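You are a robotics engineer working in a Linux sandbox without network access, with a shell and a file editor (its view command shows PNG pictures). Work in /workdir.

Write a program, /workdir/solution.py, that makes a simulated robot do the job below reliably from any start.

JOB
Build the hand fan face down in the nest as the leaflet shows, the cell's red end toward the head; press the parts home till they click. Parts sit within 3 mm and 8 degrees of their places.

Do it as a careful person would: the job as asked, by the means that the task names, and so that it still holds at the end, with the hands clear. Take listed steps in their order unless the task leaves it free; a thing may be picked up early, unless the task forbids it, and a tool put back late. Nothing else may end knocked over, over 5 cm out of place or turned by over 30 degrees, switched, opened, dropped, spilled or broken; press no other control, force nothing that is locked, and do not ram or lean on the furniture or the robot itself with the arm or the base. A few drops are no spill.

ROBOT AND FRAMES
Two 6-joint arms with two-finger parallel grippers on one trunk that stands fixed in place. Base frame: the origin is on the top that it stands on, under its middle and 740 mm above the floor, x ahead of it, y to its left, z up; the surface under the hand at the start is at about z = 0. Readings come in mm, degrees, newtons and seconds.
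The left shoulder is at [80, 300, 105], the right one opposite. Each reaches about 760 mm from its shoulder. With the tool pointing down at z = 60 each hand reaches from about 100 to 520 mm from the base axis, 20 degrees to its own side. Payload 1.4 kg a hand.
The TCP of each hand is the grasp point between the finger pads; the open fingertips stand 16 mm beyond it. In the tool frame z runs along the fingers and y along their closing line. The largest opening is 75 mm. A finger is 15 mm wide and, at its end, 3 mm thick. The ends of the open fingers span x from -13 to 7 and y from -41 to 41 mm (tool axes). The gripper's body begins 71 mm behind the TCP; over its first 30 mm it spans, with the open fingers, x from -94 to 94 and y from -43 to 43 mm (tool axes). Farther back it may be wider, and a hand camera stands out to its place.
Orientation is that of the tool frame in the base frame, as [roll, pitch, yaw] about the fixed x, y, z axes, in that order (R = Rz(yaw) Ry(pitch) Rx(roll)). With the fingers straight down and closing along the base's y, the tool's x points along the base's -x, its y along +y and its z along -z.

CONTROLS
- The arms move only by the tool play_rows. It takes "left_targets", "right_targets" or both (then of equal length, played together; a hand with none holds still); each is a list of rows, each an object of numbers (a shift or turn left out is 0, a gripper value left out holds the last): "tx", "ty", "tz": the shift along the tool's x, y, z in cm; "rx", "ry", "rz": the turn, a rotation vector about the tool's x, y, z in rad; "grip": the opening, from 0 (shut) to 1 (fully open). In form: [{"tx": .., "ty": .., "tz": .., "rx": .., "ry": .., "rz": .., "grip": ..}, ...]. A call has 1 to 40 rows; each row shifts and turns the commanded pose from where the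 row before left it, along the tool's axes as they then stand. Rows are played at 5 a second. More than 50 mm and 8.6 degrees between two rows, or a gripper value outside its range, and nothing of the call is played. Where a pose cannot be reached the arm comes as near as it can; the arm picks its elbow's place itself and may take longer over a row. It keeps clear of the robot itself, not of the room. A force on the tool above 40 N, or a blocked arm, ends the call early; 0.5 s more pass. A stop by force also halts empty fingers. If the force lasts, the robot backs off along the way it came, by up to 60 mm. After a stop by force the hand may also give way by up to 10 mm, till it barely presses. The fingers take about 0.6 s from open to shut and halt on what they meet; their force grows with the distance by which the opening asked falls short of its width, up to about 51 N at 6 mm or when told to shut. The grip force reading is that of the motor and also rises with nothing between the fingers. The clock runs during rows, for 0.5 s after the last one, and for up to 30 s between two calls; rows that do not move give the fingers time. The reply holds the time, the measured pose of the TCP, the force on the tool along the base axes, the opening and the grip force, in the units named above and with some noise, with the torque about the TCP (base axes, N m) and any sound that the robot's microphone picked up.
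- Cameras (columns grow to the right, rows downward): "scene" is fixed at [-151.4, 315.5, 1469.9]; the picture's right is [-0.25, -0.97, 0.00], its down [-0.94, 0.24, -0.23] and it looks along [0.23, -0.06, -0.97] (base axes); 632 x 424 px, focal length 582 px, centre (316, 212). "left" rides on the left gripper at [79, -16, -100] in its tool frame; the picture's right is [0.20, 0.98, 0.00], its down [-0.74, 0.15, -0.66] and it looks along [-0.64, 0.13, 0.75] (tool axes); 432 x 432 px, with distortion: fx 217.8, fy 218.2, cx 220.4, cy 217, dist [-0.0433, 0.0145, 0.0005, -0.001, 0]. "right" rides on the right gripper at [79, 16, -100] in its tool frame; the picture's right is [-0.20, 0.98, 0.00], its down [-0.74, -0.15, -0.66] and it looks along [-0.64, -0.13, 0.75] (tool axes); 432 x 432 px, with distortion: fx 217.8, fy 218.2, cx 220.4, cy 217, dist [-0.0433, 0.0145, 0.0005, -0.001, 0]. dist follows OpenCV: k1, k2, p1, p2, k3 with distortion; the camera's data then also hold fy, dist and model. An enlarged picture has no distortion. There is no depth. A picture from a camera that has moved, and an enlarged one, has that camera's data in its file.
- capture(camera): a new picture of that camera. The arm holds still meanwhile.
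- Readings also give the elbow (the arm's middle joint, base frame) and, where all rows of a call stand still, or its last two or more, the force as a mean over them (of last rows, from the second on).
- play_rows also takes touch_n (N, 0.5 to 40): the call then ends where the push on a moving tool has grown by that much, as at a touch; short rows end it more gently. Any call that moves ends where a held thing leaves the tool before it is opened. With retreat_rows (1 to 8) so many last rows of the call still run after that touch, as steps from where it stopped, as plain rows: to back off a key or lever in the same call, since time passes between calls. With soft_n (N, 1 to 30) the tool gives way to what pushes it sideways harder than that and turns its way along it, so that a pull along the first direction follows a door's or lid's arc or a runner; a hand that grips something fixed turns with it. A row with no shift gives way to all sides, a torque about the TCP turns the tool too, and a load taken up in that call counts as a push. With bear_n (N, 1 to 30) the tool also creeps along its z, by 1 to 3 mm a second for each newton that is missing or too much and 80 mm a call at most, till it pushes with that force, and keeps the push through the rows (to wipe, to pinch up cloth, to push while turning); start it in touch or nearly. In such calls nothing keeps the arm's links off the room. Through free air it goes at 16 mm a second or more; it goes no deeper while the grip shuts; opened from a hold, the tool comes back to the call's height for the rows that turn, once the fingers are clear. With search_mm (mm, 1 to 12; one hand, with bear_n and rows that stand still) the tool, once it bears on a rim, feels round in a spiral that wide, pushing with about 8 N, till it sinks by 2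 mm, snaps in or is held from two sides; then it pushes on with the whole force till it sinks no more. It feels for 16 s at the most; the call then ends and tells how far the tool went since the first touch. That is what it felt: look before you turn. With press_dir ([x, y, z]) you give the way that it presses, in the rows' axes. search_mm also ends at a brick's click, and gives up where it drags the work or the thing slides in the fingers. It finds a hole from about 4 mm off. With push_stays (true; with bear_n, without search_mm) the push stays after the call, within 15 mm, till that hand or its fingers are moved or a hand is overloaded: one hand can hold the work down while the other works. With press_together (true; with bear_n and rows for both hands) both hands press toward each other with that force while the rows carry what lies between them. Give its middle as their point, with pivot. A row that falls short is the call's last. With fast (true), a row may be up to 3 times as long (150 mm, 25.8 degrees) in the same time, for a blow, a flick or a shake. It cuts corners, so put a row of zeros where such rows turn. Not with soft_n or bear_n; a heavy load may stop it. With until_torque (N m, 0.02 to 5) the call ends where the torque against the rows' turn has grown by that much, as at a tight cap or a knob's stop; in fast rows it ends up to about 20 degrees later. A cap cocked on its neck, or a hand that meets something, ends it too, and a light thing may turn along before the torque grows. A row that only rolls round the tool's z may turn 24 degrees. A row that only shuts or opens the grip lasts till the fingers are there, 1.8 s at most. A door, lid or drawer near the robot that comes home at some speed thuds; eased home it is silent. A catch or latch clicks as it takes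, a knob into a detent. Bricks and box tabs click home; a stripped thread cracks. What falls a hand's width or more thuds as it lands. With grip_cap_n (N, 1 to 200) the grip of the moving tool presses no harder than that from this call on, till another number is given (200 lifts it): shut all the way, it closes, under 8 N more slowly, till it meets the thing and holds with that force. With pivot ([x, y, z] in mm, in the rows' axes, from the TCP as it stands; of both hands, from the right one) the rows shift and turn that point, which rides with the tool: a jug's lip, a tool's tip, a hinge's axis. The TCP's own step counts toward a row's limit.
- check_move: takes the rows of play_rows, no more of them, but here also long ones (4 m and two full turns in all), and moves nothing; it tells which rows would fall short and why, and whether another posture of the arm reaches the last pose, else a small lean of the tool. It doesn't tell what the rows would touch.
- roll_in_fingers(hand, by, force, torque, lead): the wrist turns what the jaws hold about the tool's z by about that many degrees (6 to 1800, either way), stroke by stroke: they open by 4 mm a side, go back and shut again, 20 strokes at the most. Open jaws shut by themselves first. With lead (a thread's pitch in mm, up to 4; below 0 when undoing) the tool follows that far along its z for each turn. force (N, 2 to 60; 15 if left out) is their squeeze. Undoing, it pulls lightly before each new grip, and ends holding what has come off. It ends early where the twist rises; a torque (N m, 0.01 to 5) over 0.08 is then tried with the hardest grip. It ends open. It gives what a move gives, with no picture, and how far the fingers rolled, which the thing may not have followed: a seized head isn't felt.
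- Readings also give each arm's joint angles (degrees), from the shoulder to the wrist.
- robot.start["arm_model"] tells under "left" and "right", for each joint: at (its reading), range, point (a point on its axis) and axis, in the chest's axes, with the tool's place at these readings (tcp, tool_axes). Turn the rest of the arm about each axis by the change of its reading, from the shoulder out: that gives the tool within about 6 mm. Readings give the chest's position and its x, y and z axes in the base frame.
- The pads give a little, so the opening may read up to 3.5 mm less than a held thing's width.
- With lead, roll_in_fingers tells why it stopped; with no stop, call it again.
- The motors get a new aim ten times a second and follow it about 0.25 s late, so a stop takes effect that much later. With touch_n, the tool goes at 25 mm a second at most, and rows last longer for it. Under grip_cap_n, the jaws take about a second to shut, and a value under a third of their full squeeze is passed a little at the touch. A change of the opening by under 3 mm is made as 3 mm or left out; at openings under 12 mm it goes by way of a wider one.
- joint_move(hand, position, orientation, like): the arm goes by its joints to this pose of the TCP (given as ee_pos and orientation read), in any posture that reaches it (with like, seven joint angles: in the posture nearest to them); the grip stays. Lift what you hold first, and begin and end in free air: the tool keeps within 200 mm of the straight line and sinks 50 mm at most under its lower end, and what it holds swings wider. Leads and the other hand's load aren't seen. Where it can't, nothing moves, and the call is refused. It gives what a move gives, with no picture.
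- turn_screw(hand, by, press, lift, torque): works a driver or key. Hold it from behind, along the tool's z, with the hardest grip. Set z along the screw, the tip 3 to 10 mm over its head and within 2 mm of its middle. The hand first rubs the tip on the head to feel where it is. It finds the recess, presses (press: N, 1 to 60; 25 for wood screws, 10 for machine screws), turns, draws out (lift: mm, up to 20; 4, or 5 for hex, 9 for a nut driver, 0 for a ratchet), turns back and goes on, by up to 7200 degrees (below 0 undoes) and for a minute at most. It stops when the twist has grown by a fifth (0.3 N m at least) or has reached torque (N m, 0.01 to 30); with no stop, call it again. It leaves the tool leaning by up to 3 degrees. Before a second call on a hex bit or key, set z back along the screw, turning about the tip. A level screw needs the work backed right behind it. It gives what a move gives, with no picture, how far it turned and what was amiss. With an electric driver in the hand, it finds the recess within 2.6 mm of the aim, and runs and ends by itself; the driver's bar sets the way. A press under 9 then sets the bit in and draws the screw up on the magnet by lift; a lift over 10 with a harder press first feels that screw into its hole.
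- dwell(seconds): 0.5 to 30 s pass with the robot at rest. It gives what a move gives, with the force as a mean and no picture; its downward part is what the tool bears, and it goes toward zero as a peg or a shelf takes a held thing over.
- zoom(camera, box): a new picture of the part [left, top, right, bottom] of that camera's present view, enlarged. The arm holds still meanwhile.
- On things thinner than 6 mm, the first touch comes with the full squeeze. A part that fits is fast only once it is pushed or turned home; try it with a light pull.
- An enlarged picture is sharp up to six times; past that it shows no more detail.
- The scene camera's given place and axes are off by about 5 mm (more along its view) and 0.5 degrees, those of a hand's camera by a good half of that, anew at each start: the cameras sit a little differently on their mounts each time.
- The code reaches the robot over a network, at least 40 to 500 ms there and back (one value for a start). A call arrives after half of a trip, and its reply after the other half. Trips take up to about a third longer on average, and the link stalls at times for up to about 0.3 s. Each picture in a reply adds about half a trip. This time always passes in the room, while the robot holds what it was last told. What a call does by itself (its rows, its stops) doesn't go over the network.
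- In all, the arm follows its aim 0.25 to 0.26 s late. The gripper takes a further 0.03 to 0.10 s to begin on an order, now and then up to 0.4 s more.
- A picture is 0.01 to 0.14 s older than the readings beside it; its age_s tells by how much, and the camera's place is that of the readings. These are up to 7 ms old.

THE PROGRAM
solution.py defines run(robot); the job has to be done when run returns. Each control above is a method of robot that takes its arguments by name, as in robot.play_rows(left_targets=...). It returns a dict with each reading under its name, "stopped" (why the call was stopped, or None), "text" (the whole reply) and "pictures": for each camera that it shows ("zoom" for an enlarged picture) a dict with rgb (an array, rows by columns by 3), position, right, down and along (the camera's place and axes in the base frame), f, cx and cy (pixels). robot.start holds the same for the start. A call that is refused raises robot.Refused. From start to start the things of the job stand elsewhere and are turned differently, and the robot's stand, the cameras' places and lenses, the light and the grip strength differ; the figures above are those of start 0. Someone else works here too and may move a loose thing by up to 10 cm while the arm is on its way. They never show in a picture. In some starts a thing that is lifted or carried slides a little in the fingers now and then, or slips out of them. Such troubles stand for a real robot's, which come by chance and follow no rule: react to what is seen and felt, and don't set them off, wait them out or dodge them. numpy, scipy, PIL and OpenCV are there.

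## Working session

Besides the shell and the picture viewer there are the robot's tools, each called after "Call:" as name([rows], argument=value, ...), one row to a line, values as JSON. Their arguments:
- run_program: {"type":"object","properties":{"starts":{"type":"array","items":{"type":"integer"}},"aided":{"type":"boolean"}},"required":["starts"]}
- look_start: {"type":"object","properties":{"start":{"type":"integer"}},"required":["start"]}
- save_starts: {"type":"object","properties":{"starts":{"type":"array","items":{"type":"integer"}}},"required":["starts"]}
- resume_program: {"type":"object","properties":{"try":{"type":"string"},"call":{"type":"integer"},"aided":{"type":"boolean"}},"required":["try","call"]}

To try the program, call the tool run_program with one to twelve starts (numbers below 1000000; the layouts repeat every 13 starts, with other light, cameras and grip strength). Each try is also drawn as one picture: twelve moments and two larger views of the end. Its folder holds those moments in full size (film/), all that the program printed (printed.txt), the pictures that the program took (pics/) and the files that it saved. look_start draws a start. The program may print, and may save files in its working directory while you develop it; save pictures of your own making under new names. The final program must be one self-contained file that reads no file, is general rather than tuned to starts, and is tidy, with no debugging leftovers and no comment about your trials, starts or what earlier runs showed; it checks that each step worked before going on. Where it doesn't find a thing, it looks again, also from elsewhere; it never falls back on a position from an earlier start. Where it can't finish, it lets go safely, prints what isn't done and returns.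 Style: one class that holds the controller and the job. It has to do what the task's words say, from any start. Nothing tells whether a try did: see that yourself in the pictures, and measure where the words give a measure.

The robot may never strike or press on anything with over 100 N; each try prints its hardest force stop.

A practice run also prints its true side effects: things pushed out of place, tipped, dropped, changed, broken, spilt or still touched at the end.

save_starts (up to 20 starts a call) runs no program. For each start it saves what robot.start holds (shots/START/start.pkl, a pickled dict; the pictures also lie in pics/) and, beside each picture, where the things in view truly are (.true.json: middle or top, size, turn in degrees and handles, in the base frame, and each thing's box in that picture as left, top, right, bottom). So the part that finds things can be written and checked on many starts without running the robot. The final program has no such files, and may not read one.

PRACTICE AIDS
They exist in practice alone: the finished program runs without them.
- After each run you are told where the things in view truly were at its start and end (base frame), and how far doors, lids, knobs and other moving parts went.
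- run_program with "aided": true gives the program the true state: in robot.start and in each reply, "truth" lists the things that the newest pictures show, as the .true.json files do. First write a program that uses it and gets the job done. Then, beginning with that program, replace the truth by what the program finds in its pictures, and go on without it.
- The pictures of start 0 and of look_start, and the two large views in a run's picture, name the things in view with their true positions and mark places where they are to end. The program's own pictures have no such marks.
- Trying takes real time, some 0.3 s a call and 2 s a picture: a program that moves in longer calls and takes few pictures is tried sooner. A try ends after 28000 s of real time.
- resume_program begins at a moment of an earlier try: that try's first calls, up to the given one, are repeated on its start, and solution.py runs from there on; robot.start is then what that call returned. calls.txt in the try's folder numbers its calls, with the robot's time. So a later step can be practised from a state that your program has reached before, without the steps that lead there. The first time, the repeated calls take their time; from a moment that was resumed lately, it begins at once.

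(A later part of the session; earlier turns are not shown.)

View /workdir/tmp/m.png

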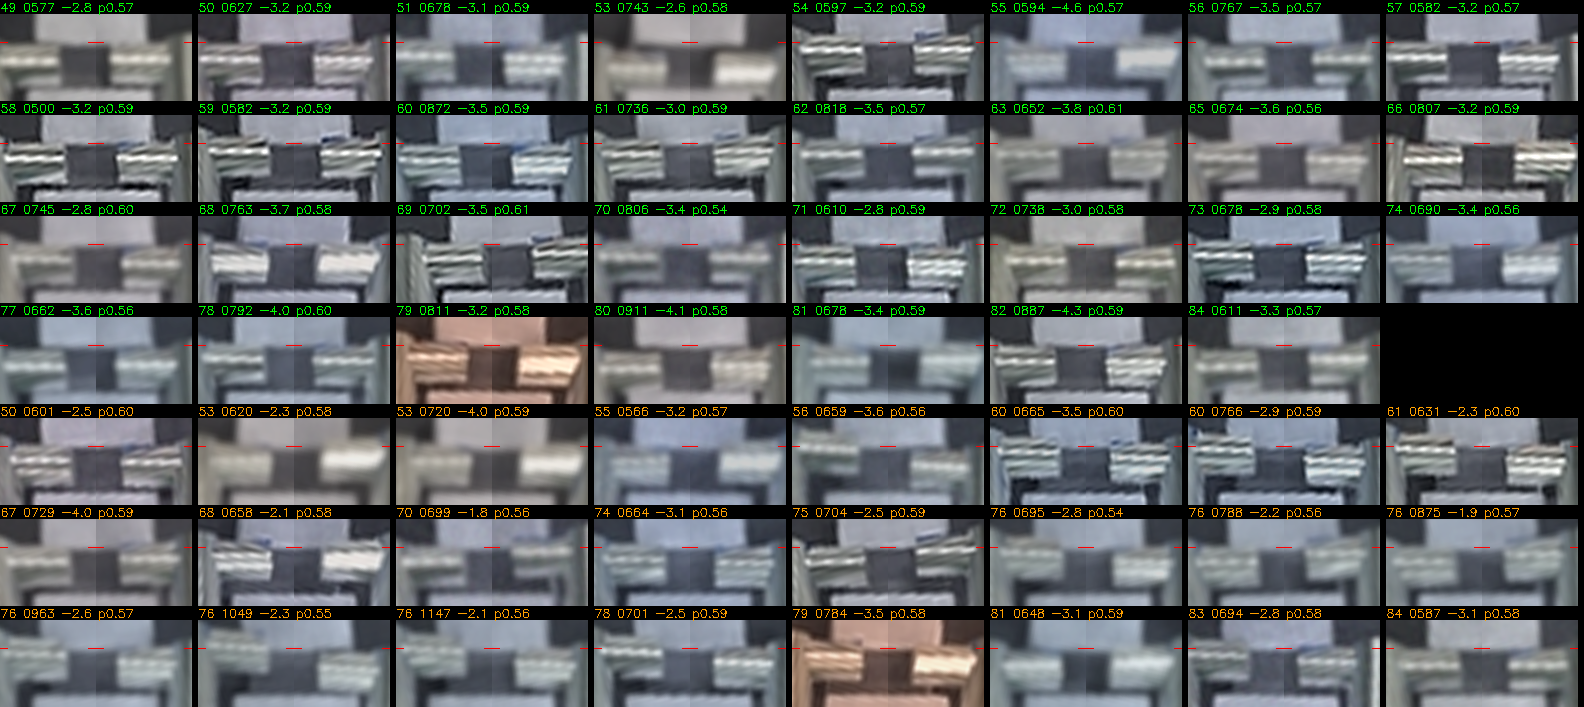

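```bash
cd /workdir; ls; wc -l src/*; cat src/h_move.py
```

```text
__pycache__
dev
mk
pics
runs
shots
solution.py
src
start0
tmp
   148 src/a_geo.py
   298 src/b_vis.py
   221 src/c_models.py
   181 src/d_arm.py
   498 src/e_job.py
   210 src/f_find.py
   167 src/g_plan.py
   422 src/h_move.py
     4 src/z_run.py
  2149 total

    # ------------------------------------------------------------ taking and setting down

    def sight(self, arm, part, T):
        """The pose of a loose part in a close look, if it still lies about at T."""
        view = self.look(arm, apply(T, part.middle), part.radius + 14)
        self.keep(view, "sight " + part.name) #D
        poses = [pose(T[:3, 3] + [0, 0, h], rot("z", a) @ T[:3, :3]) for a in (-4, 0, 4) for h in (-2, 1, 4)]
        tilt = 0.5 if part.fell is None else 3
        screens = self.fixed() * (part.fell is None)
        seen = self.locate(view, part, poses, 12, (4, 4, 2, tilt, tilt, 4), screens)
        if seen.met < 0.38:
            print("  sight failed", seen.met) #D
            return None
        expected = pose([*seen.T[:2, 3], T[2, 3]], rot("z", heading(seen.T @ inv(T))) @ T[:3, :3])
        free = seen.T[2, 3] - T[2, 3] #D
        seen = fit([(view, part.shape)], seen.T, (4, 4, 1.2, tilt, tilt, 4), 0.4, screens, expected)
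        print("  sight", offset(T, seen.T) * [1, 1, 1, 57, 57, 57], seen.met, "r", np.linalg.norm(seen.T[:2, 3] - arm.base), "free z", free) #D
        return seen.T

    def regard(self, load, view, sigma):
        """Updates the pose of the held part from a picture, allowing for its having slid between the pads."""
        shape, hand = load.part.shape, self.hand(load.arm)
        expected, cell = hand @ load.pose, max(0.5, 1.3 * shape.gleam)
        mirroring = [(gripper(load.arm.width, 1 + 2 * shape.gleam), hand)] * (shape.gleam > 0)
        guesses = [expected] + search(view, shape, [expected], 2 * sigma[0] + 0.5, cell, mirroring, keep=2)
        seen = held = best_fit(view, shape, guesses, spread_of(sigma, hand), 0.6, mirroring, expected, bloom=0.1)
        slid = held #D
        if held.met < 0.65:
            slides = [hand @ pose([0, 0, TIP - 3 + z]) @ spin("y", a) @ pose([0, 0, 3 - TIP]) @ load.pose
                      for z in np.arange(-3, min(8, self.depth_of(load, np.eye(4))), 1.5) for a in range(-42, 43, 6)]
            slid = best_fit(view, shape, search(view, shape, slides, 0.6, cell, mirroring),
                            spread_of((0.6, 0.2, 1, 1, 4, 1.5), hand), 0.8, mirroring, bloom=0.1)
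            seen = likelier(held, slid, 0.15)
        before = load.pose #D
        load.unseen = 0 if seen.met > 0.2 else load.unseen + 1
        if seen.met > 0.33:
            load.pose = inv(hand) @ seen.T
        print("  in hand", offset(before, load.pose) * [1, 1, 1, 57, 57, 57], held.met, held.gain, slid.met, slid.gain, "SLID" if seen is not held else "") #D

    def look_at_load(self, load, more):
        return self.look(load.arm, apply(self.hand(load.arm) @ load.pose, load.part.middle), load.part.radius + more)

    def depth_of(self, way, T):
        """How far the fingertips reach below the top of the part at T."""
        return apply(T, way.part.shape.V)[:, 2].max() - apply(T @ way.grasp.pose, [0, 0, TIP])[2] + way.grasp.lean / 9

    def pick(self, way):
        """Goes to a loose part, takes a close look and takes it."""
        arm, part = way.arm, way.part
        self.failed.append(way.start @ way.grasp.pose)
        self.grip(arm, way.grasp.opening)
        self.travel(arm, raised(way.start @ way.grasp.pose, self.depth_of(way, way.start) + 18))
        seen = self.sight(arm, part, way.start)
        if seen is None:
            self.forget(part, way.start[:3, 3])
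            raise RuntimeError("the %s is no longer where it was" % part.name)
        self.take(way, seen, 22)
        self.failed.pop()

    def take(self, way, T, lift):
        """Lowers the open fingers round the part at T, grips it and lifts it."""
        arm, part, grasp = way.arm, way.part, way.grasp
        goal = T @ grasp.pose
        above = raised(goal, self.depth_of(way, T) + 3)
        self.slide(arm, above)
        self.settle(arm, above, within=(2, 0.7, 0.7, 1.5), tries=3)
        self.slide(arm, raised(goal, 1), 6)
        self.settle(arm, goal, within=(0.35, 0.6, 0.6, 2), tries=5)
        before = self.hand(arm)
        there = np.linalg.norm(offset(goal, before)[:3]) < 3
        if there:
            self.grip(arm, 0, grasp.squeeze)
        print("  grip", arm.width, grasp.width, "off", offset(goal, before)[:3], offset(goal, self.hand(arm))[:3]) #D
        if not (there and -5 < arm.width - grasp.width < 2):
            self.let_go(arm, grasp.opening, above[2, 3] - goal[2, 3] + 15)
            self.forget(part, T[:3, 3])
            raise RuntimeError("the fingers missed the " + part.name)
        way.pose, way.width, way.unseen = pose([0, 0, -0.4]) @ inv(before) @ T, arm.width, 0
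        way.pose[1, 3] = inv(grasp.pose)[1, 3]
        arm.load, way.start, part.fell, part.let_in = way, T, None, None
        self.places.pop(part.name, None)
        self.remap()
        self.slide(arm, raised(self.hand(arm), lift), 8)
        view = self.look_at_load(way, 8)
        self.keep(view, "held " + part.name) #D
        self.regard(way, view, (1.5, 0.3, 0.5, 1, 2, 2))

    def nudge(self, part):
        """Pushes a part out of a tight spot with the shut fingertips, which come and go along their length."""
        arm, start, corner, shift = self.plan_nudge(part)
        print("plan nudge", arm.side, "nudge", 1, start[:3].round(2).tolist(), shift) #D
        T = self.places[part.name]
        self.failed.append(start)
        self.grip(arm, 0)
        back = pose([0, 0, (apply(T, part.shape.V)[:, 2].max() - apply(start, corner)[2] + 17) / start[2, 2]])
        near = start @ pose([0, 0, -4])
        self.travel(arm, start @ back)
        self.forget(part, apply(T, part.middle) + 0.8 * shift)
        self.slide(arm, near, 6)
        self.settle(arm, near, corner, within=(0.7, 1.5, 1.5, 4), tries=3)
        self.slide(arm, start, 3)
        self.slide(arm, pose(shift) @ start, 4)
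        self.slide(arm, pose(0.9 * shift) @ start @ back, 8)
        self.remap()

    def let_go(self, arm, width, rise):
        arm.load = None
        self.grip(arm, width)
        self.slide(arm, raised(self.hand(arm), rise), 8)

    def lay_aside(self, load):
        """Chooses a spot on the mat for a part that was meant for its seat."""
        puts, rest = self.puts(load.part), load.part.rests[0]
        self.remap()
        if not self.choose_spot(load.part, load, rest, rest, puts):
            raise RuntimeError("there is no room to set the %s down" % load.part.name)
        self.failed.append(self.nest @ load.seat @ load.grasp.pose)
        load.seat = None

    def set_down(self, load):
        arm, part = load.arm, load.part
        self.travel(arm, raised(load.low @ inv(load.pose), 18))
        self.regard(load, self.look_at_load(load, 8), (0.15, 0.1, 0.15, 0.3, 0.5, 0.5))
        goal = load.low @ inv(load.pose)
        self.slide(arm, raised(goal, 1.5), 5)
        sag = arm.sag
        self.follow(arm, [self.dipped(arm, self.joints(arm), self.hand(arm)[2, 3] - goal[2, 3] + 0.8)])
        self.relax(arm, arm.sag - sag)
        self.places[part.name] = load.rest
        self.let_go(arm, load.grasp.opening + 4, 30)
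        self.remap()

    # ------------------------------------------------------------ fitting parts in

    def seat_in(self, view, part, seat, screens):
        """Poses of the nest and of a seat in it as this picture shows them, whatever is left of the arm's errors."""
        middle = pose(apply(inv(self.nest), ground(view, view.size / 2, 30)))
        shape = joined([(self.assembly, inv(middle))])
        expected = self.nest @ middle
        guesses = [expected] + search(view, shape, [raised(expected, h) for h in (-2, 0, 2)], 5, 0.7, screens, keep=2)
        seen = best_fit(view, shape, guesses, [1.5, 1.5, 1, 0.25, 0.25, 0.4], 1, screens, expected, 2500)
        print("  nest", offset(expected, seen.T) * [1, 1, 1, 57, 57, 57], seen.met) #D
        nest_pose = work = seen.T @ inv(middle)
        if part.host != "nest":
            parts = joined([(self.things[name].shape, inv(middle) @ T)
                            for name, T in self.built.items() if name != "nest"])
            before = seen.T #D
            seen = fit([(view, parts)], seen.T, [0.5, 0.5, 0.2, 0.1, 0.1, 0.7], 0.7, screens, count=2000)
            print("  work", offset(before, seen.T) * [1, 1, 1, 57, 57, 57], seen.met) #D
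            work = seen.T @ inv(middle)
        return nest_pose, work @ seat

    def aim(self, load, aside):
        """Pose of the seat, shifted a little along the hand's axes, as one picture shows it with the held part."""
        arm, part = load.arm, load.part
        view = self.look_at_load(load, 28)
        self.keep(view, "hover " + part.name) #D
        self.regard(load, view, (0.15, 0.1, 0.15, 0.3, 0.5, 0.5))
        nest, seat = self.seat_in(view, part, load.seat, [(part.shape, self.hand(arm) @ load.pose)])
        self.drawn(view, [(self.assembly, nest), (part.shape, self.hand(arm) @ load.pose)], "hover " + part.name) #D
        return pose([*self.hand(arm)[:2, :2] @ aside, 0]) @ seat

    def lower_in(self, load, seat, aside):
        """One try at lowering the held part into its seat; gives the height above the seat that it came to.

        It passes each entry by the shoulder alone, since every joint that starts to move adds a sideways error."""
        arm, part = load.arm, load.part

        def above(height):
            return pose(self.nest[:3, :3] @ [0, shift, height]) @ seat @ inv(load.pose)

        def before(entry):
            return tool_pose(arm.build, self.dipped(arm, joint_angles(arm.build, above(entry - 0.5)), -2.5))

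        def gap():
            return (inv(seat) @ self.hand(arm) @ load.pose)[2, 3]
        where = lambda: (inv(pose(seat[:3, 3], self.nest[:3, :3])) @ self.hand(arm) @ load.pose)[:3, 3] #D

        end = max(part.short, part.catch - 0.5)
        for entry, shift in part.entries.items():
            free = entry == max(part.entries)
            if free or gap() > entry + 6:
                self.slide(arm, before(entry), 5)
                seat = self.aim(load, aside)
            self.settle(arm, before(entry), load.pose[:3, 3], tries=8 if free else 5)
            if free:
                sag = arm.sag
            first = where() #D
            self.follow(arm, [self.dipped(arm, self.joints(arm), gap() - max(entry - 2.5, end))])
            print("  start", first, "dipped", where()) #D
        height = np.inf
        while end + 1.2 < gap() < height - 0.6:
            height = gap()
            self.settle(arm, above(max(end, height - 3)), load.pose[:3, 3], tries=2)
            print("  slid", where()) #D
        print("  lowered", where(), arm.force) #D
        self.second_opinion(load, seat, seat) #D
        height = gap()
        print("  strain", arm.sag - sag) #D
        self.relax(arm, arm.sag - sag)
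        print("  relaxed", where(), arm.force) #D
        return height

    def insert(self, load):
        """Brings the held part into its seat, as deep as it goes lightly; tells whether it went in."""
        arm, part = load.arm, load.part
        hover = max(part.entries) + 9
        self.travel(arm, raised(self.nest @ load.seat, hover) @ inv(load.pose))
        self.checkpoint("over " + part.name) #D
        for n, aside in enumerate([(0, 0), (0, 0), (1.1, 0), (-1.1, 0), (0, 0.8), (0, -0.8)]):
            seat = self.aim(load, aside)
            if load.unseen > 1:
                break
            height = self.lower_in(load, seat, aside)
            if height < part.release + 0.2 * n or self.clicks > self.clicks_due():
                self.let_go(arm, load.grasp.width + 6, self.depth_of(load, np.eye(4)) + 10)
                return True
            self.slide(arm, raised(self.hand(arm), hover - height), 5)
        return False

    def clicks_due(self):
        return sum(part.catch > 0 for part in self.parts if part.name in self.built)

    def inspect(self, arm, part, seat):
        """Poses, as the arm sees them now, of a seat and of the part that should be in it (None if not seen)."""
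        view = self.look(arm, apply(self.nest @ seat, part.middle), part.radius + 25)
        nest, seat = self.seat_in(view, part, seat, [(part.shape, self.nest @ seat)])
        screens, cell = [(self.assembly, nest)], max(0.5, 1.3 * part.shape.gleam)
        usual = seat @ part.waits
        flat = best_fit(view, part.shape, [raised(usual, height) for height in (0, 2, 4)], spread_of(part.play, seat),
                        1, screens, usual, bloom=0.1)
        roll, pitch = np.minimum(16, 1000 / np.ptp(part.shape.V, axis=0)[:2])
        tilts = [(0, 0)] + [tilt for share in (-1, -0.5, 0.5, 1) for tilt in ((share * pitch, 0), (0, share * roll))]
        poses = [raised(seat, height) @ spin("xy", tilt) for height in (3, 7) for tilt in tilts]
        askew = best_fit(view, part.shape, search(view, part.shape, poses, 8, cell, screens),
                         [3, 3, 3, 8, 8, 6], 1, screens, bloom=0.1)
        seen = likelier(flat, askew, 0.11)
        T = seen.T if seen.T[2, 3] > seat[2, 3] else at_height(view, part, seen.T, seat[2, 3])
        self.keep(view, "placed " + part.name, seat=seat, nest=nest) #D
        self.drawn(view, [(self.assembly, nest), (part.shape, seen.T)], "placed " + part.name) #D
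        print("  placed", offset(np.eye(4), inv(seat) @ seen.T) * [1, 1, 1, 57, 57, 57], flat.met, flat.gain, askew.met, askew.gain, "ASKEW" if seen is askew else "") #D
        return seat, T if seen.met > 0.27 else None

    def poise(self, arm, part, seat, presses):
        """Brings the fingertips over a part, ready to press it; gives their pose in the seat's frame."""
        self.remap(without=("nest",))
        _, T, hold = max(((*self.best_turn(arm, part, self.nest @ seat, hold, hold.width), hold) for hold in presses),
                         key=lambda o: o[0] - np.linalg.norm(offset(self.hand(arm), o[1] @ o[2].pose)[3:]) / 20)
        self.remap(also=[(part.shape, raised(self.nest @ seat, 4))])
        self.travel(arm, raised(T @ hold.pose, 28))
        self.grip(arm, hold.width)
        return inv(self.nest @ seat) @ T @ hold.pose

    def push(self, arm, goal, most):
        """Presses with the fingertips, harder and harder till it clicks or the force is at its most."""
        self.slide(arm, raised(goal, 5), 5)
        self.settle(arm, raised(goal, 5), within=(1, 0.5, 0.5, 2))
        self.slide(arm, goal, 3)
        for force in range(4, most + 1, 5):
            borne = self.bear(arm, goal, (0, 0, TIP), force)
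            if not borne or self.clicks > self.clicks_due():
                break
        print("  push", force, offset(goal, self.hand(arm))[:3], arm.force) #D
        self.relax(arm)
        self.slide(arm, raised(self.hand(arm), 18), 8)

    def steadying(self, helper):
        """Poses that set a shut hand on the rotor's hub, each with the corner that touches, the best first."""
        hub, options = apply(self.nest @ self.built["rotor"], [0, 0, 16.6]), []
        for T, corner in self.pointings(helper, hub, range(0, 61, 10), range(-40, 41, 10)):
            ease = self.comfort(helper, raised(T, 8), 0)
            if ease:
                room = self.room_beside(helper, arm_points(helper.build, joint_angles(helper.build, T), T, 0))
                options.append((ease * min(room, 35) * -T[2, 2], T, corner))
        return [option[1:] for option in sorted(options, key=lambda o: -o[0])]

    def hold_down(self, helper):
        """Sets the fingertips on the head of the fan, if they can get there, and leaves them pressing lightly."""
        self.grip(helper, 0)
        for T, corner in self.steadying(helper)[:3]:
            if self.reach(helper, raised(T, 25)):
                self.slide(helper, raised(T, 5), 5)
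                self.settle(helper, raised(T, 5), corner, within=(1, 1, 1, 3), tries=3)
                self.slide(helper, T, 3)
                self.bear(helper, T, corner, 6)
                print("  steady", offset(T, self.hand(helper))[:3], helper.force, helper.q) #D
                return True
        return False

    def push_steadied(self, arm, goal, most):
        """Pushes while the other hand holds the head down, since the work would tip about the saddle."""
        helper = self.other(arm)
        arm.bulk = cKDTree(np.vstack([arm_points(arm.build, joint_angles(arm.build, T), T, arm.width)
                                      for T in (self.hand(arm), goal)]))
        try:
            held = self.hold_down(helper)
            self.push(arm, goal, most)
            if held:
                self.relax(helper)
                self.slide(helper, raised(self.hand(helper), 20), 8)
                helper.parked = self.follow(helper, helper.way_back)
        finally:
            arm.bulk = None

    def centre(self, way, seat):
        """Pinches from all sides, just above the guides, to nudge a part that has stayed on them into the seat."""
        arm, part = way.arm, way.part
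        level = raised(seat, max(part.entries) + 0.8 - apply(way.grasp.pose, [0, 0, TIP])[2])
        poses = [level @ S @ way.grasp.pose for S in part.turns]
        for pair in (poses[::2], poses[1::2]):
            T = max(pair, key=lambda T: room_in_joints(arm, joint_angles(arm.build, T)))
            self.grip(arm, way.grasp.width + 12)
            self.travel(arm, raised(T, 22))
            self.slide(arm, raised(T, 1), 6)
            self.settle(arm, T, within=(0.4, 0.4, 0.4, 2))
            self.grip(arm, way.grasp.width + 0.6, 8)
            self.let_go(arm, way.grasp.width + 6, 22)

    def drive_home(self, way):
        """Checks the part in its seat and presses it till it clicks; gives its pose in the nest, if it is home.

        A part that will not go home is taken out again."""
        arm, part = way.arm, way.part
        for n in range(part.pushes + 1):
            press = self.poise(arm, part, way.seat, part.presses[n % len(part.presses)])
            seat, T = self.inspect(arm, part, way.seat)
            clicked = self.clicks > self.clicks_due()
            if T is None:
                break
            miss = offset(np.eye(4), inv(seat) @ T)
            aside, height = np.linalg.norm(miss[:2]), miss[2]
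            tilt = np.degrees(np.linalg.norm(miss[3:5] - rotvec(part.waits)[:2]))
            turned_off = abs(np.degrees(miss[5])) > part.twist and part.period > 15
            down = aside < 1.8 and height < 1.8 and tilt < 5 and not turned_off
            if clicked or down and not part.catch:
                return way.seat @ spin("z", np.degrees(miss[5]))
            if part.short and aside < 5 and n < 2:
                print("centre") #D
                self.centre(way, seat)
            elif aside > part.slop or tilt > (4 if n else 8) or turned_off or n == part.pushes:
                self.grip(arm, way.grasp.width + 6)
                self.take(way, T, max(part.entries) + 10)
                return None
            else:
                push = self.push_steadied if part.overhangs else self.push
                push(arm, seat @ pose(miss[:3]) @ press, (29 if n else 24) if part.catch else 9)
            if self.clicks > self.clicks_due():
                return way.seat @ spin("z", np.degrees(miss[5]))
        self.forget(part, apply(seat, part.middle), seat)
        raise RuntimeError("the %s is not in its seat" % part.name)

    def advance(self, part):
        """Takes the part a stage further: to a better spot on the mat, or home."""
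        way = next((arm.load for arm in self.arms if arm.load), part.let_in)
        if way is None:
            if part.name not in self.places:
                self.seek(part)
            way = self.plan(part)
            if way is None:
                self.nudge(part)
                return
            print("plan", part.name, way.arm.side, "direct" if way.seat is not None else "relay", round(way.ease, 2), way.grasp.lean) #D
            if way.start is not None:
                self.pick(way)
        if way.arm.load and way.seat is not None and not self.insert(way):
            self.lay_aside(way)
        if way.seat is None:
            self.set_down(way)
            return
        part.let_in = way
        home = self.drive_home(way)
        if home is not None:
            self.built[part.name] = home
            self.assembly = joined([(self.assembly, np.eye(4)), (part.shape, home)])
            self.clicks, self.failed = self.clicks_due(), []
        self.remap()

    def build_in(self, part):
        trouble = "the %s does not go home" % part.name
        part.searches = 0
        for _ in range(8):
            try:
                self.advance(part)
            except (RuntimeError, self.robot.Refused) as error:
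                trouble = error
                print("TROUBLE", error) #D
                self.checkpoint("trouble") #D
                self.remap()
            if part.name in self.built:
                self.checkpoint("built " + part.name) #D
                return
        raise RuntimeError(trouble)

    # ------------------------------------------------------------ the whole job

    def withdraw(self, arm):
        """Sets down what the hand still holds and takes the hand out of the way."""
        if arm.load:
            if arm.load.seat is not None:
                self.lay_aside(arm.load)
            self.set_down(arm.load)
        if not arm.parked:
            self.park(arm)

    def run(self):
        try:
            self.get_ready()
            self.checkpoint("ready") #D
            self.survey()
            self.checkpoint("surveyed") #D
            for part in self.parts:
                self.build_in(part)
        except (RuntimeError, self.robot.Refused) as error:
            print("Stopped: %s." % error)
        for arm in self.arms:
            try:
                self.withdraw(arm)
            except (RuntimeError, self.robot.Refused) as error:
                print("The %s hand is not clear: %s." % (arm.side, error))
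        left = [part.name for part in self.parts if part.name not in self.built]
        print("Not built in: %s." % ", ".join(left) if left else "The fan is built.")
```

```bash
cd /workdir; grep -n -A32 "wire loop" src/c_models.py | head -90
```

```text
208:        new_part("wire loop", wire_loop(), host="frame", seat=(0, -141.2, 8.5), entries={3.3: -1.3}, catch=2.2, pushes=2,
209-                 overhangs=True, waits=pose([0, 0, 1.2]) @ spin("x", 4.5), play=(1, 1.5, 0.3, 1.5, 0.5, 2), slop=1.3,
210-                 grasps=holds((0, -1, -0.5), 28.6, across, (0, 15, -15)) + holds((0, -1, 0.3), 28.6, across),
211-                 presses=[holds((0, 10.5, 4.3), 22.5, across)]),
212-        new_part("back shell", shell(), host="frame", seat=(0, 0, 13), entries={14.5: 0, 5: 0}, catch=2.4,
213-                 rests=[pose([0, 0, 14.7]) @ spin("x", 6.3)],
214-                 grasps=holds((0, -66, 2), 33.8, [90], (0, -15), squeeze=12)
215-                 + holds((0, -48, 2), 33.8, [270], (0, 15, -15), squeeze=12),
216-                 handles=holds((0, -85, 2), 33.8, across, squeeze=12),
217-                 presses=[holds((0, 0, 31), 55.5, any_way), holds((0, -85, 11.65), 15, any_way)]),
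218-        new_part("grille", grille(), round_, host="back shell", seat=(0, 0, 24.3), entries={7: 0},
219-                 grasps=holds((0, 0, 6.5), 14), presses=[holds((0, 0, 13), 0)]),
220-        new_part("trim ring", trim_ring(), round_, host="back shell", seat=(0, 0, 27.4), entries={4: 0}, catch=1.5,
221-                 grasps=holds((0, 0, 5), 59, slack=14, squeeze=20), presses=[holds((0, 0, 11), 52)])]
```

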